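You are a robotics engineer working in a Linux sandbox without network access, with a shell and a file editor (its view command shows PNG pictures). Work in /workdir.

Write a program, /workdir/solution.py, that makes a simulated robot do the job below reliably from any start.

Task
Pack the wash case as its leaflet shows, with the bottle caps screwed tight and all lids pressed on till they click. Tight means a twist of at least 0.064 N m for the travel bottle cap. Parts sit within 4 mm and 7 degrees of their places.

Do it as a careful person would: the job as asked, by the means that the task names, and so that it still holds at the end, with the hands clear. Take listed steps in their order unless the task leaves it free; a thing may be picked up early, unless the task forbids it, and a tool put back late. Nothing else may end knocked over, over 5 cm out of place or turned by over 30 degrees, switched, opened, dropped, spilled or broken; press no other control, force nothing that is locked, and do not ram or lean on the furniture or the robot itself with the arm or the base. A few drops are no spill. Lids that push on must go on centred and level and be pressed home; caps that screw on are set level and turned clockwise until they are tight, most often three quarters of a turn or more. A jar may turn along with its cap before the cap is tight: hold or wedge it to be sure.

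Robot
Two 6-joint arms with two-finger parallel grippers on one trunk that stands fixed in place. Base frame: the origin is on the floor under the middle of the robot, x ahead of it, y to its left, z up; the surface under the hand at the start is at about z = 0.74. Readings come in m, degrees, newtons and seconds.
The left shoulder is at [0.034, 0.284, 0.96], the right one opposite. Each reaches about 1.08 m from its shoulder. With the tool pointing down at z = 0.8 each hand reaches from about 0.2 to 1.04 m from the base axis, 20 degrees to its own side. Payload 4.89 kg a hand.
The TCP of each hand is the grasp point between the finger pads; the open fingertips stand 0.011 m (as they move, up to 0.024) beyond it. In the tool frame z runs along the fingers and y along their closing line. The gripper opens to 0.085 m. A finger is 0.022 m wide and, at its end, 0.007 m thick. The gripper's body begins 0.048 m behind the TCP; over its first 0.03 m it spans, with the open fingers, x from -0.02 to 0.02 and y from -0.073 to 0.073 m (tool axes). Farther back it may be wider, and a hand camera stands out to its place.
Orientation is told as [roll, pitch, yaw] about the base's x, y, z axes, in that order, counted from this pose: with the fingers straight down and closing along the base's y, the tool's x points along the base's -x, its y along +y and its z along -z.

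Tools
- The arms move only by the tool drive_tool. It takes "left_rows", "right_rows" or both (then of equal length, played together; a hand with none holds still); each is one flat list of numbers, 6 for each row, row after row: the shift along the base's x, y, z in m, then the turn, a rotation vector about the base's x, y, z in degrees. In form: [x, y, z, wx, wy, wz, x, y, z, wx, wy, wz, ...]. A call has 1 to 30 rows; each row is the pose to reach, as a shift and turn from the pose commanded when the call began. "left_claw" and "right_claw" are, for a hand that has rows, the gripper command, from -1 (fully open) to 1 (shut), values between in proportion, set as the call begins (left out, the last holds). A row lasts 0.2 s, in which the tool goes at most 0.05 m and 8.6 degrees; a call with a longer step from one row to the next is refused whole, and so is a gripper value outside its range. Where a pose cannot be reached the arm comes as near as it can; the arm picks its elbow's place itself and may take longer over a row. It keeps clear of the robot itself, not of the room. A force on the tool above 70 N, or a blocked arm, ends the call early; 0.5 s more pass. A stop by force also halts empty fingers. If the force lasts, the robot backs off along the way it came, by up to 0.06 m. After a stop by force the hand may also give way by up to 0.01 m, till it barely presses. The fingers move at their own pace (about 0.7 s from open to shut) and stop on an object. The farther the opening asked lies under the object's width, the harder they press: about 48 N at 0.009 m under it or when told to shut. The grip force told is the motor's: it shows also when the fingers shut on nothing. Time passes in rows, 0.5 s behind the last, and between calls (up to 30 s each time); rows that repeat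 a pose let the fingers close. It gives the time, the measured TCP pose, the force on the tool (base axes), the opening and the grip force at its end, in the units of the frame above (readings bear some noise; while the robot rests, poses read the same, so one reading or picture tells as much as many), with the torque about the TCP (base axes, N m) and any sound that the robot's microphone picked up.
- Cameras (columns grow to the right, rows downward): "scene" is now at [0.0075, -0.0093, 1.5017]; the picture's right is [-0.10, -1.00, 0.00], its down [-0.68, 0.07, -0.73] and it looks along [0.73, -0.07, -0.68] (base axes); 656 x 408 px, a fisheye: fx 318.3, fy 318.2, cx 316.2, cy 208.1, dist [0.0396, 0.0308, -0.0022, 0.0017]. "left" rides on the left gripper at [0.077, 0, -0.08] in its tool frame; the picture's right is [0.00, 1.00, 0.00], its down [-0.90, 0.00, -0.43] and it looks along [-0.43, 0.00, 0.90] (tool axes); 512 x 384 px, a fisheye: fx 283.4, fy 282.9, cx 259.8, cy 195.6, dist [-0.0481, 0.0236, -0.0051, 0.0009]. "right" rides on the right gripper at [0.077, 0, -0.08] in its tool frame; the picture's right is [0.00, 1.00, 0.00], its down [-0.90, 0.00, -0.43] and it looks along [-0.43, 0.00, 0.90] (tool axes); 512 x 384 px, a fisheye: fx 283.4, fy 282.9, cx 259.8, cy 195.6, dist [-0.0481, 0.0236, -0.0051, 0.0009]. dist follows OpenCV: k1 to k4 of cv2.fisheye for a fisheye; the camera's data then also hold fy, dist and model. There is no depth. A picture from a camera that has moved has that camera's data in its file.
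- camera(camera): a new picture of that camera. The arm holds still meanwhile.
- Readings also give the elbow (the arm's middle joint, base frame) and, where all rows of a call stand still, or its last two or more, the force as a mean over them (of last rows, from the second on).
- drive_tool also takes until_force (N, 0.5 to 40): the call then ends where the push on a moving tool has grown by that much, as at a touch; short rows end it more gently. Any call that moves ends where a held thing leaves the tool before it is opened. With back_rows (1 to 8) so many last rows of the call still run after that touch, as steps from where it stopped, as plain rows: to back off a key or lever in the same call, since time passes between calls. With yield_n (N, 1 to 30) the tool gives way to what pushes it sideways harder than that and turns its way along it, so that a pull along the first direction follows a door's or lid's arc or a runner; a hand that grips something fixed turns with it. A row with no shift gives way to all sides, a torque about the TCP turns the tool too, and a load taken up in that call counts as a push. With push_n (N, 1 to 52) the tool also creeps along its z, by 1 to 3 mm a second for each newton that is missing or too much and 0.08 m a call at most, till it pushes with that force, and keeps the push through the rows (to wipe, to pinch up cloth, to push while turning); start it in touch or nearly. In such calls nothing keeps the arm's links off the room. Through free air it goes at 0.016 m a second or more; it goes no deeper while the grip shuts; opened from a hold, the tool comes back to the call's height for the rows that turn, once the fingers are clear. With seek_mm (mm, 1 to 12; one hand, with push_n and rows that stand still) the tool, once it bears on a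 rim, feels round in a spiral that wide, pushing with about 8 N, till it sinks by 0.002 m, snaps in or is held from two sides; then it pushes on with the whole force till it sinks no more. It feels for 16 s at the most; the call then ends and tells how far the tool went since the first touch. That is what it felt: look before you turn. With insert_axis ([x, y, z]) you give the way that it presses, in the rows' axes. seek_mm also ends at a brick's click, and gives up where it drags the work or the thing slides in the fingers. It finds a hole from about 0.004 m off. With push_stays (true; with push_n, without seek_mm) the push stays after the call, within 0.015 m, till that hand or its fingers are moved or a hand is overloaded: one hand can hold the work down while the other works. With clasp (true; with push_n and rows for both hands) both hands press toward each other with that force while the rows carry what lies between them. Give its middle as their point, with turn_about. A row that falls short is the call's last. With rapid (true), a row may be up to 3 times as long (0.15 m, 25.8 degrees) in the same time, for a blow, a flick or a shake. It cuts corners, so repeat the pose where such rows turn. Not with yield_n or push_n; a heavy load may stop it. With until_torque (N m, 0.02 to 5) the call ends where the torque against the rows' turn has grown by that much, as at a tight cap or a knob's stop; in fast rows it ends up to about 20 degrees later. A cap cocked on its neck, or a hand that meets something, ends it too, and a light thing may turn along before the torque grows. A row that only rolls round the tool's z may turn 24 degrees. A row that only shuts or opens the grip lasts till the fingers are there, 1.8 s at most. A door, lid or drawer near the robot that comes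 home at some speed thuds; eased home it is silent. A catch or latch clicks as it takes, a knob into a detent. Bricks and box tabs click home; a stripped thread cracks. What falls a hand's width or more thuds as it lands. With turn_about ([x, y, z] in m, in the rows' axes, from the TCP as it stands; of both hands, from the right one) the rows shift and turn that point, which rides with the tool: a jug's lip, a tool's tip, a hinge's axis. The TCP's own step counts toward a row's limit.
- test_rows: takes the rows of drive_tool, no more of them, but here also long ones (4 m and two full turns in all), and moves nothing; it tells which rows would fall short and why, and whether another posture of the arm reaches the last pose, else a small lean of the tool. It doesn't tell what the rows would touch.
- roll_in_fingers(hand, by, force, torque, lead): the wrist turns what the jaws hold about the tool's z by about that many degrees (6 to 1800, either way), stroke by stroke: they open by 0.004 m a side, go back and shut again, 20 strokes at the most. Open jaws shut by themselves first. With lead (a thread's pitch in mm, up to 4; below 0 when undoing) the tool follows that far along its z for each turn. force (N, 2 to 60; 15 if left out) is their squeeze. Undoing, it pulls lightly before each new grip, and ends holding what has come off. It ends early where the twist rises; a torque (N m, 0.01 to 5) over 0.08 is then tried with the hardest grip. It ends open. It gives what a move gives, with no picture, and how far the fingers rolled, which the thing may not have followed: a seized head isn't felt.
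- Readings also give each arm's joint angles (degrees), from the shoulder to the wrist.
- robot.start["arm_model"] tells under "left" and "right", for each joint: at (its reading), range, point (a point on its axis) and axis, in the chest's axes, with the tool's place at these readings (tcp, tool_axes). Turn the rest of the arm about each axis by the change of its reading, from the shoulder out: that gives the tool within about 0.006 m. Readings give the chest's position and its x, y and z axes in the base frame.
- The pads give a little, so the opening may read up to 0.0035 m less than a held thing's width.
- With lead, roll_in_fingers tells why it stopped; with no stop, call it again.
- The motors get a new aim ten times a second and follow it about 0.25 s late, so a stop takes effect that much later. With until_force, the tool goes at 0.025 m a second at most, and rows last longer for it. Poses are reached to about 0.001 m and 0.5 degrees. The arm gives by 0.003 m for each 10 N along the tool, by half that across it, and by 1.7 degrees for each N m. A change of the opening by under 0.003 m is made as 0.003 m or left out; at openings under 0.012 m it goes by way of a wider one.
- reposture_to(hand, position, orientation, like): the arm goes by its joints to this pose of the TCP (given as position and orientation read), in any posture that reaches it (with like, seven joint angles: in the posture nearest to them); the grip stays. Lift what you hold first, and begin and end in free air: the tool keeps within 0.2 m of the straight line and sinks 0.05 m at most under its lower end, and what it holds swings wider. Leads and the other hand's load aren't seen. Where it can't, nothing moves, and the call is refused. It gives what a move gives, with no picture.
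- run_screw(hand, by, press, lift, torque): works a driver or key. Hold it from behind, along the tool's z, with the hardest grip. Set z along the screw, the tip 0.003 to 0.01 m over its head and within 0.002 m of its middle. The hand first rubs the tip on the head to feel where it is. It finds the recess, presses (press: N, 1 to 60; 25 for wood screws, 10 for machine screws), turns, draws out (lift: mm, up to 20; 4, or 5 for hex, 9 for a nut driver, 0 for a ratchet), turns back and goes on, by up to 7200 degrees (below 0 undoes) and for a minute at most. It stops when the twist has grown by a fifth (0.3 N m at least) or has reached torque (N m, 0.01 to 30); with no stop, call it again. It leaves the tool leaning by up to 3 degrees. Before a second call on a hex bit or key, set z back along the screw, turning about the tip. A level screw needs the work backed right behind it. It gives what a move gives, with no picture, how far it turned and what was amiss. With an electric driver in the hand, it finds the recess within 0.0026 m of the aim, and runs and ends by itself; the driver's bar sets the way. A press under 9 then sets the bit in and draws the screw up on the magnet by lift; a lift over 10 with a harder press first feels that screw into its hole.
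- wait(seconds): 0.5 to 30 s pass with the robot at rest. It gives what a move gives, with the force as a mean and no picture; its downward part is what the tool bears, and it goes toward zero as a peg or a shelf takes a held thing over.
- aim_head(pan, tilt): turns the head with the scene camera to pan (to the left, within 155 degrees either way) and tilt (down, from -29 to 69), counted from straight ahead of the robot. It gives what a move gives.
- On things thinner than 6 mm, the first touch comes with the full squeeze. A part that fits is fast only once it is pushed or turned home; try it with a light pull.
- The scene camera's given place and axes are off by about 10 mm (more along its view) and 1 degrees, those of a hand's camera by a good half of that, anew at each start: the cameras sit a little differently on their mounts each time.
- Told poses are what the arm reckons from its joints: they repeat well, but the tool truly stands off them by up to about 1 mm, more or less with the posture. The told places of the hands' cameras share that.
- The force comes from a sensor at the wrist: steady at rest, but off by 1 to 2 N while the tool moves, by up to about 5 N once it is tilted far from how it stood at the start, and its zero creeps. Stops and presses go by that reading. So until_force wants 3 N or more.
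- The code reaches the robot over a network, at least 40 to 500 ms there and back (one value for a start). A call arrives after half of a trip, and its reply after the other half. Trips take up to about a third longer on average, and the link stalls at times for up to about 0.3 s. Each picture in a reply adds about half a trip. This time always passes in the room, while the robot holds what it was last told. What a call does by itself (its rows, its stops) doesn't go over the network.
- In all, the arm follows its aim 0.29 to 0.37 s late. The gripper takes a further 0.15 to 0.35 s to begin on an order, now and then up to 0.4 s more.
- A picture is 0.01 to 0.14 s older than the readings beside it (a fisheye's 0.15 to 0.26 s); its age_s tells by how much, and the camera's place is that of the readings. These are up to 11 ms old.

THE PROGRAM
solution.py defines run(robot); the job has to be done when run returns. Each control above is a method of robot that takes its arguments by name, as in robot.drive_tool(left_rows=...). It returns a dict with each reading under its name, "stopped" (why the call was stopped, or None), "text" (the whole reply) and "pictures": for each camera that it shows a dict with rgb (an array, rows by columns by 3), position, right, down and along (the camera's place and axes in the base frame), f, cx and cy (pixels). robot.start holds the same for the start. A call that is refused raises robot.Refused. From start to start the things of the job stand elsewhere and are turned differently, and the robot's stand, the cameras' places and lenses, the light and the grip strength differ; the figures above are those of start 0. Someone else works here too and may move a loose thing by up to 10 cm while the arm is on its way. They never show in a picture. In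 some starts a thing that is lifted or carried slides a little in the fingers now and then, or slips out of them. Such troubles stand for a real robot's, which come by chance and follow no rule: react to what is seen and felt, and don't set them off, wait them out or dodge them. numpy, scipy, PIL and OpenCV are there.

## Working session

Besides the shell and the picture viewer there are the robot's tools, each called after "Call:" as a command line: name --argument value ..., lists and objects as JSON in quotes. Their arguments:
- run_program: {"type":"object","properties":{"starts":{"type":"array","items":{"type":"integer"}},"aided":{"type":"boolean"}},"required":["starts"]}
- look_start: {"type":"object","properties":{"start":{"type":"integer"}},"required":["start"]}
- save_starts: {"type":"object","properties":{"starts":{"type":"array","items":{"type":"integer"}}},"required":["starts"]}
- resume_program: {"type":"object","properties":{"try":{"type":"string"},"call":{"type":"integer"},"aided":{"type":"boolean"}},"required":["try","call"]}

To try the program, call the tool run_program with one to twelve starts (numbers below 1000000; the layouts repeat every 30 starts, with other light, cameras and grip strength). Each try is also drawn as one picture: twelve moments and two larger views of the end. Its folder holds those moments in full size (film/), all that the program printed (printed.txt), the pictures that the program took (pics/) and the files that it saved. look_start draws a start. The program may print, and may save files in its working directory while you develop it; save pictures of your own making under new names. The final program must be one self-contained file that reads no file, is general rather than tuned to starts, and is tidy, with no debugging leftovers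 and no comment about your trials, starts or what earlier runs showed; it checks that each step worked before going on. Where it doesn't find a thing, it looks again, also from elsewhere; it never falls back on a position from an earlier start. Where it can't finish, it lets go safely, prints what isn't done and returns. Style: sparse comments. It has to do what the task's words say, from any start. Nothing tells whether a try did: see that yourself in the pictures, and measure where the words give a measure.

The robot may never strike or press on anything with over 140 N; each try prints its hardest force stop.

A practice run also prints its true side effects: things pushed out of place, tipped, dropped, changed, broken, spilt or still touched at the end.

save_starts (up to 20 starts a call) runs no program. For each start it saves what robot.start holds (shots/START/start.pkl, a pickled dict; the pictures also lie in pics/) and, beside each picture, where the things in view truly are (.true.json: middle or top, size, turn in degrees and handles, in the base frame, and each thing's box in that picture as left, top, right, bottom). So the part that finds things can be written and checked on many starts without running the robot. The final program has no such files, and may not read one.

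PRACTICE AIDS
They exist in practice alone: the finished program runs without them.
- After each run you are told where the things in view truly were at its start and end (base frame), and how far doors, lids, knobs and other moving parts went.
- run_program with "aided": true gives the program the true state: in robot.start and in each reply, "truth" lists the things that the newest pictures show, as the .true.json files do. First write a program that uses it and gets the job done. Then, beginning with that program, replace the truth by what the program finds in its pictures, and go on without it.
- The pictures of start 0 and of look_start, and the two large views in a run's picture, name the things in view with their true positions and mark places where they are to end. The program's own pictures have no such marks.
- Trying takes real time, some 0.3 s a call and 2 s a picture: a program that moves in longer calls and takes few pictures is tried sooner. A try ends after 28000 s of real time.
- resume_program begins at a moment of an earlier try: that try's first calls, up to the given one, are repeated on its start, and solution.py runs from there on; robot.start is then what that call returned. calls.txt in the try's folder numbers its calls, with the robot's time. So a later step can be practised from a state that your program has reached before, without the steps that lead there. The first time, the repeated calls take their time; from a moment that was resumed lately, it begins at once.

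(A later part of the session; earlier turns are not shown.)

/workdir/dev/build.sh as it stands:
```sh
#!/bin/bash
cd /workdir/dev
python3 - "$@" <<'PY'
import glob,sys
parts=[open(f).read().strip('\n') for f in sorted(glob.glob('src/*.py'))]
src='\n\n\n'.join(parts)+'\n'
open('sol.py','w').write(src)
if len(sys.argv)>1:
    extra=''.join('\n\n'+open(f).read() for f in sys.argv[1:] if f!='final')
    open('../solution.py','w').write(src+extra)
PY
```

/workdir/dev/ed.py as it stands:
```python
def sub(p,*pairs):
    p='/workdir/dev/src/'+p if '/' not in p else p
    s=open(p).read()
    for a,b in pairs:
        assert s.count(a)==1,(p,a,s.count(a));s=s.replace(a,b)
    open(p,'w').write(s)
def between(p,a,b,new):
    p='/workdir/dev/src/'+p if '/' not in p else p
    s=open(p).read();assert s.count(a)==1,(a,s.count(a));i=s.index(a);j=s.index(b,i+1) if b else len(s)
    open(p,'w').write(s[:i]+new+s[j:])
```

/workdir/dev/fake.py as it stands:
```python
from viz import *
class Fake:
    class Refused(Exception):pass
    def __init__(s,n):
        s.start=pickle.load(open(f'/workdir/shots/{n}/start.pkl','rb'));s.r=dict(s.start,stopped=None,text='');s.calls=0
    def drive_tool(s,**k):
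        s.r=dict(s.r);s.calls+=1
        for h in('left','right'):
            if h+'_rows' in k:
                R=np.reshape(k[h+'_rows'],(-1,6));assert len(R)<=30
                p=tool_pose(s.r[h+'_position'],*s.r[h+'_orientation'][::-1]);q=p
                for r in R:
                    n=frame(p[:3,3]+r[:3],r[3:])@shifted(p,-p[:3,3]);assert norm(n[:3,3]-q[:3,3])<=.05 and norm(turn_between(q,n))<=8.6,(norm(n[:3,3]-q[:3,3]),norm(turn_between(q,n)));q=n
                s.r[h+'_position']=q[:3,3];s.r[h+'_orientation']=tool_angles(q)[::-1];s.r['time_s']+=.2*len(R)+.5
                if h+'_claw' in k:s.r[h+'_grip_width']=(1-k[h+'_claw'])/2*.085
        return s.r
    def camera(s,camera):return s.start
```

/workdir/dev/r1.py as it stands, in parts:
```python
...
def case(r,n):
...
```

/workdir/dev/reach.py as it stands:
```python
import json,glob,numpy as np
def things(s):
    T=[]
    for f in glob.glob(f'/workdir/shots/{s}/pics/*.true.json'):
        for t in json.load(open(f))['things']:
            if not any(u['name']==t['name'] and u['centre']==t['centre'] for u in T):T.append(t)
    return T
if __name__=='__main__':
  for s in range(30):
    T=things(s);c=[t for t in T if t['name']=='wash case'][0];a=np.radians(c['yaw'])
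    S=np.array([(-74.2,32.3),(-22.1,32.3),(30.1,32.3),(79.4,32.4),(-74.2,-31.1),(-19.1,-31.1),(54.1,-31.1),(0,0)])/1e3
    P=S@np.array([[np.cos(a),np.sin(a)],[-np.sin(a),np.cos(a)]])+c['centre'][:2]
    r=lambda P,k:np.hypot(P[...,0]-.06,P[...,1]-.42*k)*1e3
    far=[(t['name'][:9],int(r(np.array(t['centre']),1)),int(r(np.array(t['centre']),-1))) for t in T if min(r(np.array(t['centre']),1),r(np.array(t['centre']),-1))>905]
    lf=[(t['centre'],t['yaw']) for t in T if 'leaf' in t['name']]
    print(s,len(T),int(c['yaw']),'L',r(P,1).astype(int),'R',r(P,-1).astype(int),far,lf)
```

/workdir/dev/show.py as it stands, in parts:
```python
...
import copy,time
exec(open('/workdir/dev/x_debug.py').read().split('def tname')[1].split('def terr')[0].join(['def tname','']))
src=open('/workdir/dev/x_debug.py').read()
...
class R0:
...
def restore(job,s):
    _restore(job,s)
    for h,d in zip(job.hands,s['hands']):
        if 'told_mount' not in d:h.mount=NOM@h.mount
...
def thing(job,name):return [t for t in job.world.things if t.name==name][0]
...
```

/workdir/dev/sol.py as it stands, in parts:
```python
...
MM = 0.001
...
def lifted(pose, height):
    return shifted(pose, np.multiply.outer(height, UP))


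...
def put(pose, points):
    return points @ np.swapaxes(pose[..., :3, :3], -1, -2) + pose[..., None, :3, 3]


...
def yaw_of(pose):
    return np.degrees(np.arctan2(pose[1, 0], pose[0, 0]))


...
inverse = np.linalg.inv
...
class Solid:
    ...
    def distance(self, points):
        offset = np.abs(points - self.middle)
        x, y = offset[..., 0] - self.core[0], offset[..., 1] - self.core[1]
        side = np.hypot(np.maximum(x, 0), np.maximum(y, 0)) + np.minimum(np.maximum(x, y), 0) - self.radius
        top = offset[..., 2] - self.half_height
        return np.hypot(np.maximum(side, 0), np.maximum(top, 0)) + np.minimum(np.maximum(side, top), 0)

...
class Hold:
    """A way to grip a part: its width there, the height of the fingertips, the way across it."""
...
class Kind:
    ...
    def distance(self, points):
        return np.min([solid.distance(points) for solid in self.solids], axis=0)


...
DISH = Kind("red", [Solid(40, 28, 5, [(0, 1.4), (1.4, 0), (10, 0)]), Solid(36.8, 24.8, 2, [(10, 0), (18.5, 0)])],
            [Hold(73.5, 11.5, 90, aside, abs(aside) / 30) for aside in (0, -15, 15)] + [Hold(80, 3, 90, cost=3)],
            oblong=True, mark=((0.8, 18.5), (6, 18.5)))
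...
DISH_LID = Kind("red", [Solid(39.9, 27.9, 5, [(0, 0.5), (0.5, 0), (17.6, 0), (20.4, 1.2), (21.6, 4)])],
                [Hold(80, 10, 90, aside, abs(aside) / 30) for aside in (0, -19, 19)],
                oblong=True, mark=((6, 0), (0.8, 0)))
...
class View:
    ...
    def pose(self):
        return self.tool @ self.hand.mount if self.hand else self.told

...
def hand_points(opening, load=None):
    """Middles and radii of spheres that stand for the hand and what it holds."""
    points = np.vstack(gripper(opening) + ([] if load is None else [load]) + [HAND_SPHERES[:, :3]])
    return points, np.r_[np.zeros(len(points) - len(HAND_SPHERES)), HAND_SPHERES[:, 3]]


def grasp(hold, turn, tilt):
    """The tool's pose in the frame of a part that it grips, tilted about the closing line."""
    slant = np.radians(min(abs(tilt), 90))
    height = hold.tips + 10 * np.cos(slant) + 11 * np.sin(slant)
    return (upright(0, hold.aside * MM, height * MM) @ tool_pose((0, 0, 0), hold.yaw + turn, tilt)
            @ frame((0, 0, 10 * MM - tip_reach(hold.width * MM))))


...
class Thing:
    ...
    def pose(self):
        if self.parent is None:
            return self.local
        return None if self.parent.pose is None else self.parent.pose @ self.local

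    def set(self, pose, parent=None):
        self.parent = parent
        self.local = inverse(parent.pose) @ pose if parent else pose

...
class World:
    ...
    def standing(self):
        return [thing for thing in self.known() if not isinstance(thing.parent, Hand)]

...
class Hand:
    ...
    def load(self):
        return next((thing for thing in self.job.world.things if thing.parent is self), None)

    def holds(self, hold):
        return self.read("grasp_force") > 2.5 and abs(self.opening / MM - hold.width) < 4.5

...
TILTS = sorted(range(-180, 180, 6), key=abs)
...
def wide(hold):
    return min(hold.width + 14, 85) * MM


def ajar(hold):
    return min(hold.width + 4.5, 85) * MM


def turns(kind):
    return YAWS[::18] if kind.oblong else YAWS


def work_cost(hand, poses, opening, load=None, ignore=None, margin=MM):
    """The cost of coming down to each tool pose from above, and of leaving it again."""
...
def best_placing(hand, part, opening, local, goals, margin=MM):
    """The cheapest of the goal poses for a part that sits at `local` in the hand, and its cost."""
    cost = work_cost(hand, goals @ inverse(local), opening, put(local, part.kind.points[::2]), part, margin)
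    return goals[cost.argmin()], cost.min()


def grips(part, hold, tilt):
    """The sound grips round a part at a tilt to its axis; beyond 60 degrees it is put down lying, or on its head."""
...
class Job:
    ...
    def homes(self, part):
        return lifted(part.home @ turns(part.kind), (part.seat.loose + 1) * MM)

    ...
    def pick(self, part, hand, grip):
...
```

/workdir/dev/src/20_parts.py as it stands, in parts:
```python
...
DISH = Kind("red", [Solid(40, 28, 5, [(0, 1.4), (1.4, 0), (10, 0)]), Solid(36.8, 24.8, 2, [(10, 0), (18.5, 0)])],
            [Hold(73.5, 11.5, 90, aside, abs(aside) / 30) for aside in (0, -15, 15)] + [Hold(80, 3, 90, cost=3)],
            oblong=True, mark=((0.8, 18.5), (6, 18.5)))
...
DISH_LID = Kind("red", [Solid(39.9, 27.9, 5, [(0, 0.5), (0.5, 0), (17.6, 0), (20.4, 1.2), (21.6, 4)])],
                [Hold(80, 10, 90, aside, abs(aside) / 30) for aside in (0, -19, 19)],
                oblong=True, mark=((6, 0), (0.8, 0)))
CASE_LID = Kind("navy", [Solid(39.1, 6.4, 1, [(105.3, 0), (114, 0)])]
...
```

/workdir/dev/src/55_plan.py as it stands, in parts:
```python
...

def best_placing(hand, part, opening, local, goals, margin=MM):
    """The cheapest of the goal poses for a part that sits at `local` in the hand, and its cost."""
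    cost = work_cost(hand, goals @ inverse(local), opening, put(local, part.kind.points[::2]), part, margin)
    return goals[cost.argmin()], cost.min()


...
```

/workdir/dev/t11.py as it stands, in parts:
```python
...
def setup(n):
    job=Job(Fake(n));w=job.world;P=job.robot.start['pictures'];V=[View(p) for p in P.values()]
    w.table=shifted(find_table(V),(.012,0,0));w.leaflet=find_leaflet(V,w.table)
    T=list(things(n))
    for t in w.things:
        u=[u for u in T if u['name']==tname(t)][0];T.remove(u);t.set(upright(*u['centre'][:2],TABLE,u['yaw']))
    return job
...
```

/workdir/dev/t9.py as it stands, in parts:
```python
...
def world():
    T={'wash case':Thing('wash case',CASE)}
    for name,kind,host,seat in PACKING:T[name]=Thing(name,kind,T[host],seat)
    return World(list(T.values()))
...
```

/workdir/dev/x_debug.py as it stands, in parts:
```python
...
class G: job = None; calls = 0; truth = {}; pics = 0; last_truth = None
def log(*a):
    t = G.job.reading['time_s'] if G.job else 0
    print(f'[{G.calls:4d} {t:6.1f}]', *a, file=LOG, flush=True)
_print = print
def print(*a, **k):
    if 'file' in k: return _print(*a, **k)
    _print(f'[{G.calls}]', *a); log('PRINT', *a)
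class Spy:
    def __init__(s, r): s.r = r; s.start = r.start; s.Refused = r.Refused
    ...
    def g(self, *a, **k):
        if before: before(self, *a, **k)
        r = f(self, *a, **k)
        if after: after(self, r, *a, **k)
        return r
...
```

Call:
run_program --starts '[3]' --aided true

```text
start 3: the program ran to its end; ended at 1402 s after 660 calls; force stops 0; side effects: none; picture: runs/030_start3/film.png
truly, at the start (base frame, m): wash case middle [0.809, -0.029, 0.757], turned -73.0 degrees; shampoo bottle middle [0.646, 0.126, 0.781], turned 119.0 degrees; shower gel bottle middle [0.73, 0.286, 0.781], turned 105.0 degrees; conditioner bottle middle [0.712, 0.207, 0.781], turned 98.0 degrees; day cream pot middle [0.647, 0.023, 0.754], turned 118.0 degrees; night cream pot middle [0.623, 0.194, 0.754], turned 80.0 degrees; toothbrush tube middle [0.997, 0.371, 0.789], turned -5.0 degrees; travel soap dish middle [0.626, -0.11, 0.749], turned -88.0 degrees; guest soap middle [0.696, -0.24, 0.752], turned -142.0 degrees; travel bottle cap middle [0.805, 0.38, 0.75], turned -39.0 degrees; travel bottle cap middle [0.825, 0.152, 0.75], turned -102.0 degrees; travel bottle cap middle [0.888, 0.148, 0.75], turned -163.0 degrees; cream pot lid middle [0.873, 0.248, 0.748], turned -118.0 degrees; cream pot lid middle [0.663, 0.398, 0.748], turned 160.0 degrees; soap dish lid middle [0.659, -0.402, 0.751], turned -114.0 degrees; wash case lid middle [0.941, -0.347, 0.797], turned 37.0 degrees
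truly, at the end (base frame, m): wash case middle [0.811, -0.03, 0.757], turned -73.0 degrees; shampoo bottle middle [0.821, 0.05, 0.789], turned -80.0 degrees; shower gel bottle middle [0.836, 0.0, 0.789], turned 147.0 degrees; conditioner bottle middle [0.852, -0.049, 0.789], turned 153.0 degrees; day cream pot middle [0.76, 0.031, 0.779], turned -46.0 degrees; night cream pot middle [0.776, -0.021, 0.779], turned 121.0 degrees; toothbrush tube middle [0.866, -0.096, 0.794], turned -108.0 degrees; travel soap dish middle [0.676, -0.092, 0.749], turned -180.0 degrees; guest soap middle [0.696, -0.24, 0.752], turned -142.0 degrees; travel bottle cap middle [0.821, 0.05, 0.828], turned -89.0 degrees; travel bottle cap middle [0.852, -0.049, 0.828], turned -162.0 degrees; travel bottle cap middle [0.836, 0.0, 0.828], turned 56.0 degrees; cream pot lid middle [0.76, 0.031, 0.795], turned 169.0 degrees; cream pot lid middle [0.776, -0.021, 0.795], turned 147.0 degrees; soap dish lid middle [0.659, -0.402, 0.751], turned -114.0 degrees; wash case lid middle [0.941, -0.347, 0.797], turned 37.0 degrees
[41] the shampoo bottle slipped out of the fingers; trying again
[75] the shampoo bottle is to be gripped anew; trying again
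[105] the shampoo bottle is to be gripped anew; trying again
[158] the shower gel bottle slipped out of the fingers; trying again
[212] the conditioner bottle slipped out of the fingers; trying again
[246] the conditioner bottle is to be gripped anew; trying again
[475] the night cream pot has moved; trying again
[577] the soap dish is to be gripped anew; trying again
[594] the soap dish is to be gripped anew; trying again
[610] the soap dish is to be gripped anew; trying again
[626] the soap dish is to be gripped anew; trying again
[642] the soap dish is to be gripped anew; trying again
[658] Stopped: the soap dish is to be gripped anew.
[659] Not done: soap dish, soap, soap dish lid, wash case lid.
time 1401.9 calls 659 cpu 89 VERDICT BAD soap dish:[-121.1   -1.2  -26.2] soap:[-101.1 -149.2  -31. ] soap dish lid:[-138.1 -311.2  -37.8] wash case lid:[ 130. -317.  -24.] caps [540, 538, 540]
```

```bash
cd /workdir/dev; grep -n 'DROP\|RECOG\|== pick\|== set_down\|SLID' /workdir/runs/030_start3/log.txt | cut -c1-200; ls /workdir/runs/030_start3/*.pkl; cat > /tmp/p.py <<'EOF'
import sys;sys.path.insert(0,'/workdir/dev')
from show import *
import glob
f=sorted(glob.glob('/workdir/runs/030_start3/state*.pkl'),key=lambda s:int(s.split('state')[-1][:-4]))[-1]
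s=pickle.load(open(f,'rb'));job=Job(R0(s['reading']));restore(job,s)
part=thing(job,'soap dish')
print(part.pose,part.fallen)
for tilt in TILTS[:9]:
  for hold in part.kind.holds[:3]:
    o=list(grips(part,hold,tilt))
    print(tilt,hold.aside,[[ (round(float(work_cost(h,(part.pose@g.grasp)[None],wide(hold))[0]),1),round(float(best_placing(h,part,ajar(hold),inverse(g.grasp),job.homes(part)@g.rest)[1]),1)) for g in o] for h in job.hands])
EOF
python3 /tmp/p.py
```

```text
36:[  28   72.6] == pick shampoo bottle left Hold(width=36, tips=42, yaw=0.0, aside=0.0, cost=0.0) lean 0 rest 0 cost 0.0
58:[  39   92.3] DROP shampoo bottle height 46
82:[  59  133.7]    RECOGNISE shampoo bottle True [0.78 0.14 0.76] views 4 lean 90 err [ 0.23 -0.05  0.32] parent False truth [0.781, 0.141, 0.758] 90
84:[  59  133.7] == pick shampoo bottle left Hold(width=36, tips=42, yaw=0.0, aside=0.0, cost=0.0) lean 78 rest 90 cost 33.4
103:[  69  155.4] == set_down left 
129:[  89  201.9]    RECOGNISE shampoo bottle True [0.92 0.32 0.76] views 4 lean 90 err [ 0.65 -0.13 -0.08] parent False truth [0.915, 0.321, 0.758] 90
131:[  89  201.9] == pick shampoo bottle left Hold(width=36, tips=42, yaw=0.0, aside=0.0, cost=0.0) lean 60 rest 0 cost 11.3
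147:[  99  221.2] == set_down left 
151:[ 102  231.4]    SLID? [ 0.51 -0.08  2.47] [0.   1.95 0.06]
174:[ 120  271.8]    RECOGNISE shampoo bottle True [0.91 0.33 0.78] views 4 lean 0 err [0.31 0.61 0.5 ] parent False truth [0.905, 0.33, 0.781] 0
180:[ 122  281.2] == pick shampoo bottle left Hold(width=36, tips=42, yaw=0.0, aside=0.0, cost=0.0) lean 0 rest 0 cost 0.0
229:[ 145  328.2] == pick shower gel bottle left Hold(width=36, tips=42, yaw=0.0, aside=0.0, cost=0.0) lean 0 rest 0 cost 0.0
248:[ 156  346.1] DROP shower gel bottle height 12
271:[ 175  377.5]    RECOGNISE shower gel bottle True [0.74 0.27 0.78] views 4 lean 0 err [ 1.08 -0.4   0.5 ] parent False truth [0.739, 0.272, 0.781] 0
277:[ 177  386.5] == pick shower gel bottle left Hold(width=36, tips=42, yaw=0.0, aside=0.0, cost=0.0) lean 0 rest 0 cost 0.0
320:[ 199  428.2] == pick conditioner bottle left Hold(width=36, tips=42, yaw=0.0, aside=0.0, cost=0.0) lean 12 rest 0 cost 0.7
339:[ 210  450.6] DROP conditioner bottle height 46
364:[ 230  492.2]    RECOGNISE conditioner bottle True [0.76 0.   0.82] views 4 lean 0 err [0.73 0.09 0.73] parent True truth [0.759, 0.003, 0.815] 0
366:[ 230  492.2] == pick conditioner bottle left Hold(width=36, tips=42, yaw=0.0, aside=0.0, cost=0.0) lean 0 rest 0 cost 0.0
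386:[ 241  514.2] == set_down left 
413:[ 262  559.2]    RECOGNISE conditioner bottle True [0.7  0.13 0.79] views 4 lean 0 err [ 0.76 -0.28  0.5 ] parent False truth [0.7, 0.133, 0.781] 0
419:[ 264  566.5] == pick conditioner bottle left Hold(width=36, tips=42, yaw=0.0, aside=0.0, cost=0.0) lean 12 rest 0 cost 0.7
466:[ 288  619.0] == pick shampoo bottle's cap left Hold(width=30, tips=6, yaw=0.0, aside=0.0, cost=0.0) lean 12 rest 0 cost 0.7
536:[ 332  719.9] == pick shower gel bottle's cap left Hold(width=30, tips=6, yaw=0.0, aside=0.0, cost=0.0) lean 0 rest 0 cost 0.0
605:[ 376  823.9] == pick conditioner bottle's cap left Hold(width=30, tips=6, yaw=0.0, aside=0.0, cost=0.0) lean 6 rest 0 cost 0.2
677:[ 423  945.6] == pick toothbrush tube left Hold(width=25.5, tips=68, yaw=0.0, aside=0.0, cost=0.0) lean 18 rest 0 cost 1.6
720:[ 447 1001.8] == pick day cream pot left Hold(width=42, tips=11.5, yaw=0.0, aside=0.0, cost=0.0) lean 0 rest 0 cost 0.0
765:[ 470 1046.2] == pick night cream pot left Hold(width=42, tips=11.5, yaw=0.0, aside=0.0, cost=0.0) lean 0 rest 0 cost 0.0
786:[ 480 1066.1] == pick night cream pot left Hold(width=42, tips=11.5, yaw=0.0, aside=0.0, cost=0.0) lean 0 rest 0 cost 0.0
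829:[ 503 1109.3] == pick day cream pot's lid left Hold(width=42, tips=3.5, yaw=0.0, aside=0.0, cost=0.0) lean 0 rest 0 cost 0.0
883:[ 533 1168.3] == pick night cream pot's lid left Hold(width=42, tips=3.5, yaw=0.0, aside=0.0, cost=0.0) lean 12 rest 0 cost 0.7
932:[ 560 1222.8] == pick soap dish left Hold(width=73.5, tips=11.5, yaw=90, aside=0, cost=0.0) lean 0 rest 0 cost 0.0
951:[ 571 1242.1] == set_down left 
964:[ 577 1256.4] == pick soap dish left Hold(width=73.5, tips=11.5, yaw=90, aside=0, cost=0.0) lean 0 rest 0 cost 0.0
983:[ 588 1278.0] == set_down left 
997:[ 594 1288.4] == pick soap dish left Hold(width=73.5, tips=11.5, yaw=90, aside=0, cost=0.0) lean 0 rest 0 cost 0.0
1015:[ 604 1304.8] == set_down left 
1029:[ 610 1315.4] == pick soap dish left Hold(width=73.5, tips=11.5, yaw=90, aside=0, cost=0.0) lean 0 rest 0 cost 0.0
1047:[ 620 1331.9] == set_down left 
1061:[ 626 1342.2] == pick soap dish left Hold(width=73.5, tips=11.5, yaw=90, aside=0, cost=0.0) lean 0 rest 0 cost 0.0
1079:[ 636 1358.4] == set_down left 
1093:[ 642 1368.9] == pick soap dish left Hold(width=73.5, tips=11.5, yaw=90, aside=0, cost=0.0) lean 0 rest 0 cost 0.0
1111:[ 652 1385.3] == set_down left 
/workdir/runs/030_start3/end_truth.pkl
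/workdir/runs/030_start3/state143.pkl
/workdir/runs/030_start3/state197.pkl
/workdir/runs/030_start3/state26.pkl
/workdir/runs/030_start3/state286.pkl
/workdir/runs/030_start3/state329.pkl
/workdir/runs/030_start3/state372.pkl
/workdir/runs/030_start3/state418.pkl
/workdir/runs/030_start3/state445.pkl
/workdir/runs/030_start3/state467.pkl
/workdir/runs/030_start3/state500.pkl
/workdir/runs/030_start3/state530.pkl
/workdir/runs/030_start3/state560.pkl
[[-0.032 -0.999  0.     0.626]
 [ 0.999 -0.032  0.    -0.11 ]
 [ 0.     0.     1.     0.74 ]
 [ 0.     0.     0.     1.   ]] False
0 0 [[(2.6, inf), (0.1, inf)], [(0.2, inf), (0.1, inf)]]
0 -15 [[(2.7, inf), (0.1, inf)], [(0.2, inf), (0.1, inf)]]
0 15 [[(2.6, inf), (0.1, inf)], [(0.2, inf), (0.1, inf)]]
-6 0 [[(2.9, inf), (0.3, inf)], [(0.4, inf), (0.3, inf)]]
-6 -15 [[(3.0, inf), (0.3, inf)], [(0.5, inf), (0.3, inf)]]
-6 15 [[(2.9, inf), (0.3, inf)], [(0.4, inf), (0.3, inf)]]
6 0 [[(2.5, inf), (0.1, inf)], [(0.2, inf), (0.1, inf)]]
6 -15 [[(2.6, inf), (0.1, inf)], [(0.2, inf), (0.1, inf)]]
6 15 [[(2.4, inf), (0.1, inf)], [(0.2, inf), (0.1, inf)]]
-12 0 [[(3.6, inf), (0.8, inf)], [(1.0, inf), (0.8, inf)]]
-12 -15 [[(3.7, inf), (0.8, inf)], [(1.1, inf), (0.8, inf)]]
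-12 15 [[(3.5, inf), (0.8, inf)], [(1.0, inf), (0.8, inf)]]
12 0 [[(2.4, inf), (0.1, inf)], [(0.2, inf), (0.1, inf)]]
12 -15 [[(2.5, inf), (0.1, inf)], [(0.2, inf), (0.1, inf)]]
12 15 [[(2.4, inf), (0.1, inf)], [(0.1, inf), (0.1, inf)]]
-18 0 [[(4.6, inf), (1.6, inf)], [(2.0, inf), (1.6, inf)]]
-18 -15 [[(4.7, inf), (1.6, inf)], [(2.0, inf), (1.6, inf)]]
-18 15 [[(4.6, inf), (1.6, inf)], [(1.9, inf), (1.6, inf)]]
18 0 [[(2.4, inf), (0.1, inf)], [(0.1, inf), (0.1, inf)]]
18 -15 [[(2.5, inf), (0.1, inf)], [(0.2, inf), (0.1, inf)]]
18 15 [[(2.3, inf), (0.1, inf)], [(0.1, inf), (0.1, inf)]]
-24 0 [[(inf, inf), (2.8, inf)], [(3.3, inf), (2.8, inf)]]
-24 -15 [[(inf, inf), (2.8, inf)], [(3.3, inf), (2.8, inf)]]
-24 15 [[(5.9, inf), (2.8, inf)], [(3.2, inf), (2.8, inf)]]
24 0 [[(2.4, inf), (0.1, inf)], [(0.1, inf), (0.1, inf)]]
24 -15 [[(2.4, inf), (0.1, inf)], [(0.2, inf), (0.1, inf)]]
24 15 [[(2.3, inf), (0.1, inf)], [(0.1, inf), (0.1, inf)]]
```

```bash
cd /workdir/dev; cat > /tmp/p.py <<'EOF'
import sys;sys.path.insert(0,'/workdir/dev')
from show import *
f='/workdir/runs/030_start3/state560.pkl'
s=pickle.load(open(f,'rb'));job=Job(R0(s['reading']));restore(job,s)
for t in job.parts:
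    if t.done:print(t.name,((inverse(job.case.pose)@t.pose)[:3,3]*1e3).round(1))
def gaps(part,hold,tilt,turn):
    tool=job.homes(part)[0]@grasp(hold,turn,tilt);p,r=hand_points(ajar(hold));p=put(tool,p)
    g={t.name:round(float((t.kind.distance(put(inverse(t.pose),p))-r).min()*1e3),1) for t in job.world.standing() if t is not part}
    return {k:v for k,v in g.items() if v<4}
part=thing(job,'soap dish')
for aside in(0,-15,15,-20,20):
  for tilt in(-12,-6,0,6,12,18):
    print(aside,tilt,gaps(part,Hold(73.5,11.5,90,aside),tilt,0))
EOF
python3 /tmp/p.py
```

```text
shampoo bottle [-73.6  32.2   8. ]
shower gel bottle [-21.6  32.2   8. ]
conditioner bottle [30.3 32.7  8. ]
shampoo bottle's cap [-73.6  32.2  78. ]
shower gel bottle's cap [-21.6  32.2  78. ]
conditioner bottle's cap [30.3 32.7 78. ]
toothbrush tube [79.6 32.4  5. ]
day cream pot [-74.1 -31.2  25. ]
night cream pot [-18.3 -31.8  25. ]
day cream pot's lid [-74.3 -31.6  47. ]
night cream pot's lid [-18.3 -31.7  47. ]
0 -12 {'night cream pot': 1.1, "night cream pot's lid": -0.6}
0 -6 {'night cream pot': 1.0, "night cream pot's lid": -0.6}
0 0 {'night cream pot': 0.5, "night cream pot's lid": -0.6}
0 6 {'night cream pot': 1.2, "night cream pot's lid": -0.6}
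0 12 {'night cream pot': 1.3, "night cream pot's lid": -0.6}
0 18 {'night cream pot': 1.4, "night cream pot's lid": -0.6}
-15 -12 {"night cream pot's lid": 0.4}
-15 -6 {'night cream pot': 2.5, "night cream pot's lid": 0.5}
-15 0 {'night cream pot': 0.7, "night cream pot's lid": 0.6}
-15 6 {'night cream pot': 1.1, "night cream pot's lid": 0.2}
-15 12 {'night cream pot': 1.3, "night cream pot's lid": -0.0}
-15 18 {'night cream pot': 1.5, "night cream pot's lid": -0.2}
15 -12 {'night cream pot': 1.7, "night cream pot's lid": 0.3}
15 -6 {'night cream pot': 1.4, "night cream pot's lid": 0.6}
15 0 {'night cream pot': 1.1, "night cream pot's lid": 1.0}
15 6 {'night cream pot': 2.6, "night cream pot's lid": 0.9}
15 12 {"night cream pot's lid": 0.8}
15 18 {"shower gel bottle's cap": 3.9, "conditioner bottle's cap": 0.1, 'toothbrush tube': 1.6, "night cream pot's lid": 0.8}
-20 -12 {"night cream pot's lid": 2.5}
-20 -6 {'night cream pot': 3.5, "night cream pot's lid": 2.5}
-20 0 {'night cream pot': 2.6, "night cream pot's lid": 2.6}
-20 6 {'night cream pot': 2.9, "night cream pot's lid": 2.1}
-20 12 {'night cream pot': 3.1, "night cream pot's lid": 1.6}
-20 18 {'night cream pot': 3.4, "night cream pot's lid": 1.2}
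20 -12 {'night cream pot': 3.8, "night cream pot's lid": 2.2}
20 -6 {'night cream pot': 3.5, "night cream pot's lid": 2.7}
20 0 {'night cream pot': 3.3, "night cream pot's lid": 3.3}
20 6 {"night cream pot's lid": 3.1}
20 12 {"conditioner bottle's cap": -0.4, 'toothbrush tube': 1.2, "night cream pot's lid": 3.1}
20 18 {'shower gel bottle': 3.2, 'conditioner bottle': 2.2, "shower gel bottle's cap": 0.4, "conditioner bottle's cap": -4.5, 'toothbrush tube': -3.2, "night cream pot's lid": 3.0}
```

```bash
cd /workdir/dev; cat > /tmp/p.py <<'EOF'
import sys;sys.path.insert(0,'/workdir/dev')
from t11 import *
job=setup(3)
for t in job.parts:t.set(None)
def gap(part,hold,tilt,turn):
    tool=job.homes(part)[0]@grasp(hold,turn,tilt);out={}
    for h in (0,.005,.01,.015):
      p,r=hand_points(ajar(hold));p=put(lifted(tool,h),p)
      for t in job.world.standing():
        if t is not part:out[t.name]=min(out.get(t.name,99),round(float((t.kind.distance(put(inverse(t.pose),p))-r).min()*1e3),1))
    k=min(out,key=out.get);return out[k],k
for part in job.parts:
    holds=part.kind.holds+([Hold(73.5,11.5,90,a) for a in(-18,18)] if part.kind is DISH else [Hold(80,10,90,a) for a in(-22,22)] if part.kind is DISH_LID else [])
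    for hold in holds:
        r=[(gap(part,hold,tilt,yaw_of(tu)),tilt) for tilt in TILTS[:11] for tu in turns(part.kind)]
        print(part.name,hold.width,hold.tips,hold.aside,'best',max(r),'n>1:',sum(a[0][0]>1 for a in r),'/',len(r))
    part.set(part.home,part.host)
EOF
python3 /tmp/p.py
```

```text
shampoo bottle 36 42 0.0 best ((17.5, 'wash case'), 30) n>1: 396 / 396
shampoo bottle 36 20 0.0 best ((-4.5, 'wash case'), 30) n>1: 0 / 396
shampoo bottle 21 72.5 0.0 best ((47.7, 'wash case'), 30) n>1: 396 / 396
shower gel bottle 36 42 0.0 best ((17.5, 'wash case'), 30) n>1: 242 / 396
shower gel bottle 36 20 0.0 best ((-4.5, 'wash case'), 30) n>1: 0 / 396
shower gel bottle 21 72.5 0.0 best ((28.8, 'shampoo bottle'), 24) n>1: 396 / 396
conditioner bottle 36 42 0.0 best ((17.5, 'wash case'), 30) n>1: 242 / 396
conditioner bottle 36 20 0.0 best ((-4.5, 'wash case'), 30) n>1: 0 / 396
conditioner bottle 21 72.5 0.0 best ((28.8, 'shower gel bottle'), 24) n>1: 396 / 396
shampoo bottle's cap 30 6 0.0 best ((7.1, 'shampoo bottle'), 30) n>1: 396 / 396
shower gel bottle's cap 30 6 0.0 best ((7.1, 'shower gel bottle'), 30) n>1: 396 / 396
conditioner bottle's cap 30 6 0.0 best ((7.1, 'conditioner bottle'), 30) n>1: 396 / 396
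toothbrush tube 25.5 68 0.0 best ((23.1, 'conditioner bottle'), 0) n>1: 396 / 396
toothbrush tube 25.5 40 0.0 best ((12.3, 'wash case'), 30) n>1: 188 / 396
toothbrush tube 25.5 10 0.0 best ((-8.7, 'wash case'), 30) n>1: 0 / 396
day cream pot 42 11.5 0.0 best ((4.2, 'wash case'), 12) n>1: 232 / 396
night cream pot 42 11.5 0.0 best ((4.2, 'wash case'), 12) n>1: 138 / 396
day cream pot's lid 42 3.5 0.0 best ((6.5, 'day cream pot'), 30) n>1: 286 / 396
night cream pot's lid 42 3.5 0.0 best ((6.5, 'night cream pot'), 30) n>1: 166 / 396
soap dish 73.5 11.5 0 best ((0.2, "night cream pot's lid"), 30) n>1: 0 / 22
soap dish 73.5 11.5 -15 best ((1.5, "night cream pot's lid"), 0) n>1: 14 / 22
soap dish 73.5 11.5 15 best ((1.5, "night cream pot's lid"), 0) n>1: 8 / 22
soap dish 80 3 0.0 best ((-3.0, 'night cream pot'), 30) n>1: 0 / 22
soap dish 73.5 11.5 -18 best ((2.7, 'night cream pot'), 0) n>1: 20 / 22
soap dish 73.5 11.5 18 best ((2.7, 'night cream pot'), 0) n>1: 12 / 22
soap 62 11 0.0 best ((3.2, 'soap dish'), 12) n>1: 22 / 22
soap 38 11 0.0 best ((-1.8, 'toothbrush tube'), 6) n>1: 0 / 22
soap dish lid 80 10 0 best ((-2.1, "night cream pot's lid"), 24) n>1: 0 / 22
soap dish lid 80 10 -19 best ((2.7, "night cream pot's lid"), 30) n>1: 8 / 22
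soap dish lid 80 10 19 best ((1.2, "night cream pot's lid"), 24) n>1: 4 / 22
soap dish lid 80 10 -22 best ((3.4, "night cream pot's lid"), 30) n>1: 22 / 22
soap dish lid 80 10 22 best ((2.3, "night cream pot's lid"), 12) n>1: 16 / 22
wash case lid 13.5 94 0.0 best ((26.3, "conditioner bottle's cap"), 30) n>1: 22 / 22
```

```bash
cd /workdir/dev; cat > /tmp/e3.py <<'EOF'
import sys; sys.path.insert(0,'/workdir/dev')
from ed import *
sub('20_parts.py',("for aside in (0, -15, 15)]","for aside in (0, -18, 18)]"),
("""[Hold(80, 10, 90, aside, abs(aside) / 30) for aside in (0, -19, 19)],
""","""[Hold(80, 10, 90, aside, cost) for aside, cost in ((0, 0), (-19, 0.6), (19, 0.6), (-22, 5), (22, 5))],
"""))
sub('55_plan.py',("def best_placing(hand, part, opening, local, goals, margin=MM):","def best_placing(hand, part, opening, local, goals, margin=0.0):"))
EOF
python3 /tmp/e3.py; for d in /workdir/runs/029_* /workdir/runs/030_*; do echo $d $(stat -c %y $d/state2?.pkl | head -1 | cut -c12-19) $(stat -c %y $d/log.txt | cut -c12-19) $(stat -c %y $d/film.png | cut -c12-19); done; sed -n 125,175p /workdir/runs/030_start3/log.txt | cut -c1-190 | grep -v 'picture'
```

```text
/workdir/runs/029_start11 03:58:22 04:17:38 00:00:00
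/workdir/runs/029_start14 03:58:38 04:18:33 00:00:00
/workdir/runs/029_start15 03:58:33 04:18:13 00:00:00
/workdir/runs/029_start17 03:58:40 04:19:17 00:00:00
/workdir/runs/029_start20 03:58:16 03:59:02 00:00:00
/workdir/runs/029_start21 03:58:23 04:19:21 00:00:00
/workdir/runs/029_start22 03:58:34 04:19:34 00:00:00
/workdir/runs/029_start23 03:58:53 04:17:32 00:00:00
/workdir/runs/029_start3 03:58:49 04:13:50 00:00:00
/workdir/runs/029_start5 03:58:15 04:15:27 00:00:00
/workdir/runs/030_start3 04:35:56 04:57:05 00:00:00
[  86  194.8]   l n8 d[45.04 -5.03  4.01] w[ 2.07 18.89  0.01]  -> p [927.4 323.4 901. ] o [-0.2 -8.  -6.3] F [-0.4  0.5 -0.2] T [-0.09, -0.09, -0.01] g49.9/0 
[  88  197.5]   l n17 d[-23.18 -31.13  -3.98] w[ 10.62 -17.44  74.28]  -> p [904.5 292.3 897. ] o [ -0.1 -27.1  68.6] F [0.6 0.5 1.1] T [-0.15, 0.09, 0.01] g49.9/0 
[  89  201.9]    RECOGNISE shampoo bottle True [0.92 0.32 0.76] views 4 lean 90 err [ 0.65 -0.13 -0.08] parent False truth [0.915, 0.321, 0.758] 90
[  89  201.9] == stage shampoo bottle
[  89  201.9] == pick shampoo bottle left Hold(width=36, tips=42, yaw=0.0, aside=0.0, cost=0.0) lean 60 rest 0 cost 11.3
[  90  201.9]   l n7 d[ 2.    8.97 -4.35] w[ 3.22  0.43 -8.36] t_claw=-0.176 -> p [906.8 301.3 893.4] o [  2.1 -29.7  59.4] F [0.  0.  1.1] T [-0.11, 0.02, 0.0] g49.9/0 
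[  91  208.3]    errs wash case:[ 1.05 -1.01  0.    0.17]
[  92  208.3]   l n1 d[0.25 0.43 0.  ] w[-0.   -0.03  0.46]  -> p [906.9 301.3 893.2] o [  2.2 -29.7  59.8] F [-0.2 -0.3  0.8] T [-0.06, -0.02, -0.02] g49.9/0 
[  93  209.5]   l n19 d[ -0.03   0.13 -80.26] w[-0.02 -0.05 -1.02] _force=7 -> p [906.6 301.9 812.7] o [  2.2 -29.7  58.8] F [0.7 0.2 1.1] T [-0.13, 0.1, 0.04] g49.9/0 
[  94  214.3]    errs wash case:[ 1.05 -1.01  0.    0.17]
[  95  214.3]   l n1 d[-0.16  0.07  0.  ] w[-0.02 -0.05  1.12]  -> p [906.6 301.8 812.7] o [  2.2 -29.7  59.8] F [-0.2 -0.3  1.4] T [-0.09, 0.01, -0.01] g49.9/0 
[  96  215.5]   l n11 d[ -1.15   0.68 -43.36] w[-0.02 -0.05 -0.98] _force=7 -> p [904.7 302.4 769. ] o [  1.9 -29.8  59.2] F [0.  0.1 0.9] T [-0.11, 0.03, 0.01] g49.9/0 
[  97  218.6]    fit toothbrush tube give6 25/27=0.78 move [0.25 1.3  0.  ] [0. 0. 0.]
[  97  218.6]    errs wash case:[ 1.05 -1.01  0.    0.17]
[  98  218.6]   l n5 d[0. 0. 0.] w[0. 0. 0.] t_claw=0.341 -> p [904.7 302.4 769.2] o [  1.9 -29.8  59.2] F [-0.3  0.6  0.9] T [-0.17, -0.01, -0.03] g35.6/42 
[  99  221.2]    fit shampoo bottle give1.0 53/61=0.80 move [-0.15 -0.25  0.  ] [ 0.   -0.   -0.09]
[  99  221.2] == set_down left 
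[ 100  221.2]   l n30 d[-18.3   38.43  50.81] w[  27.41   95.28 -122.96]  -> p [887.  341.2 819.8] o [  0.6  46.3 -93. ] F [0.8 0.  1.5] T [-0.23, 0.05, 0.06] g35.1/41 
[ 101  229.0]   l n8 d[  8.34 -17.51  -4.8 ] w[ 13.25  -3.73 -26.05]  -> p [895.4 323.5 816.9] o [   0.4   60.  -119.7] F [0.8 0.1 1.6] T [-0.25, 0.16, 0.08] g35.1/42 
[ 102  231.4]    SLID? [ 0.51 -0.08  2.47] [0.   1.95 0.06]
[ 102  231.4]    errs wash case:[ 1.05 -1.01  0.    0.17] shampoo bottle:[-0.43  0.01  0.32]
[ 103  231.4]   l n13 d[ -0.24  -0.28 -18.41] w[-1.8   0.9  -0.35] _force=5 -> p [896.8 321.  808.7] o [   2.3   58.3 -118.3] F [0.2 0.1 2.2] T [-0.34, 0.14, 0.02] g35.1/40 
[ 104  236.0]   l n5 d[0. 0. 0.] w[0. 0. 0.] t_claw=-0.176 -> p [896.8 321.  808.4] o [   2.2   58.2 -118.5] F [0.2 0.1 2.3] T [-0.34, 0.13, 0.02] g49.9/0 
[ 105  238.2]   l n7 d[ 0.    0.   90.63] w[0. 0. 0.]  -> p [895.  323.4 887.6] o [   0.5   57.8 -120. ] F [ 0.6 -0.1  2. ] T [-0.27, 0.14, 0.07] g49.9/0 
[ 105  240.4] PRINT the shampoo bottle is to be gripped anew; trying again
[ 105  240.4] == find wash case shampoo bottle
[ 105  240.4] == find_fallen shampoo bottle
[ 106  240.4]   l n30 d[-95.47 -15.84 106.05] w[-82.78 -61.68 104.17]  -> p [799.5 306.9 993.5] o [ -0.3 -27.   14.4] F [-0.7  0.9  0.5] T [-0.14, -0.05, -0.1] g49.9/0 
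[ 107  247.3]   l n2 d[ 0. -0. -0.] w[ 0. -0. -0.]  -> p [799.6 306.9 993.5] o [ -0.3 -27.   14.4] F [-0.8  0.7  0.7] T [-0.12, -0.04, -0.09] g49.9/0 
[ 109  248.5]   l n12 d[107.46  25.04  23.69] w[ -1.87  27.07 -19.7 ]  -> p [ 907.1  332.4 1017.2] o [-0.2  0.1 -5.9] F [-0.3  0.5  0. ] T [-0.09, -0.04, -0.02] g49.9/0 
[ 111  252.0]   l n18 d[-43.4  -97.06 -23.61] w[ 15.26 -24.69  73.53]  -> p [863.9 234.9 993.3] o [  0.  -26.9  69.1] F [0.  0.6 1.2] T [-0.19, 0.05, -0.01] g49.9/0 
[ 113  256.6]   l n15 d[  9.59 102.59 -81.73] w[  0.02  -0.03 -80.08]  -> p [873.5 337.7 911.6] o [  0.1 -26.9 -10.9] F [-1.3  0.7 -0.1] T [-0.12, -0.17, -0.01] g49.9/0 
[ 115  260.9]   l n9 d[  0.34 -15.     0.07] w[-0.03 -0.03 24.96]  -> p [874.1 323.1 911.9] o [ -0.2 -26.8  14. ] F [-1.   0.5  0.1] T [-0.1, -0.1, -0.04] g49.9/0 
[ 117  263.8]   l n11 d[63.15  5.22  1.18] w[ -1.84  27.01 -19.61]  -> p [936.8 328.6 912.6] o [-0.1 -0.1 -6. ] F [-1.   0.8 -0.5] T [-0.13, -0.14, -0.01] g49.9/0 
[ 119  267.0]   l n18 d[-41.95 -29.49  -1.08] w[ 15.17 -24.68  73.54]  -> p [894.7 298.6 912. ] o [  0.1 -27.   68.9] F [0.5 0.2 0.8] T [-0.1, 0.1, 0.01] g49.9/0 
[ 120  271.8]    RECOGNISE shampoo bottle True [0.91 0.33 0.78] views 4 lean 0 err [0.31 0.61 0.5 ] parent False truth [0.905, 0.33, 0.781] 0
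[ 121  271.8]   l n26 d[ -75.89 -248.29  -22.78] w[   1.14   35.17 -138.51] t_claw=-0.176 -> p [818.4  50.4 889. ] o [  0.    0.  -72.5] F [ 0.1  0.5 -0.4] T [-0.08, 0.01, 0.0] g49.9/0 
```

```bash
cd /workdir/dev; python3 - <<'EOF'
from ed import *
sub('/workdir/dev/x_debug.py',("    _print(f'[{G.calls}]', *a); log('PRINT', *a)","    log('PRINT', *a)\n    if 'again' not in str(a): _print(f'[{G.calls}]', *a)"))
EOF
cat > ev.sh <<'EOF'
#!/bin/bash
# ev.sh RUN : events
for d in $(ls -d /workdir/runs/$1 /workdir/runs/$1_* 2>/dev/null); do echo "--- $(basename $d)"
grep 'DROP\|RECOG\|PRINT\|VERDICT\|Traceback\|Error\|SLID\|== pick.*rest [19]\|== pick.*lean [5-9][0-9]\|stopped.*70' $d/log.txt | grep -v 'gripped anew' | sed 's/^\[ *\([0-9]*\) *[0-9.]*\] */\1 /; s/  */ /g; s/Hold(width=\([0-9.]*\), tips=\([0-9.]*\)[^)]*)/\1,\2/; s/; trying again//; s/RECOGNISE [a-z'"'"' ]* \(True\|False\) \[[^]]*\] views/R \1/; s/truth \[[^]]*\]/t/; s/parent //; s/PRINT the //; s/== pick [a-z'"'"' ]* \(left\|right\)/pick \1/' | grep -v 'slipped out' | cut -c1-150 | awk '{printf "%s | ", $0} END {print ""}' | sed 's/| \([0-9]* DROP\)/\n\1/g'
done
EOF
chmod +x ev.sh; ./ev.sh 030_start3; echo '{"drop":0.6,"seed":2,"span":[0.3,1.15]}' > cfg.json; ./build.sh x_debug.py x_drop.py
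```

```text
--- 030_start3
39 DROP shampoo bottle height 46 | 59 R True 4 lean 90 err [ 0.23 -0.05 0.32] False t 90 | 59 pick left 36,42 lean 78 rest 90 cost 33.4 | 89 R True 4 lean 90 err [ 0.65 -0.13 -0.08] False t 90 | 89 pick left 36,42 lean 60 rest 0 cost 11.3 | 102 SLID? [ 0.51 -0.08 2.47] [0. 1.95 0.06] | 120 R True 4 lean 0 err [0.31 0.61 0.5 ] False t 0 
156 DROP shower gel bottle height 12 | 175 R True 4 lean 0 err [ 1.08 -0.4 0.5 ] False t 0 
210 DROP conditioner bottle height 46 | 230 R True 4 lean 0 err [0.73 0.09 0.73] True t 0 | 262 R True 4 lean 0 err [ 0.76 -0.28 0.5 ] False t 0 | 475 night cream pot has moved | 659 PRINT Not done: soap dish, soap, soap dish lid, wash case lid. | 659 VERDICT BAD soap dish:[-121.1 -1.2 -26.2] soap:[-101.1 -149.2 -31. ] soap dish lid:[-138.1 -311.2 -37.8] wash case lid:[ 130. -317. -24.] caps [54 | 
```

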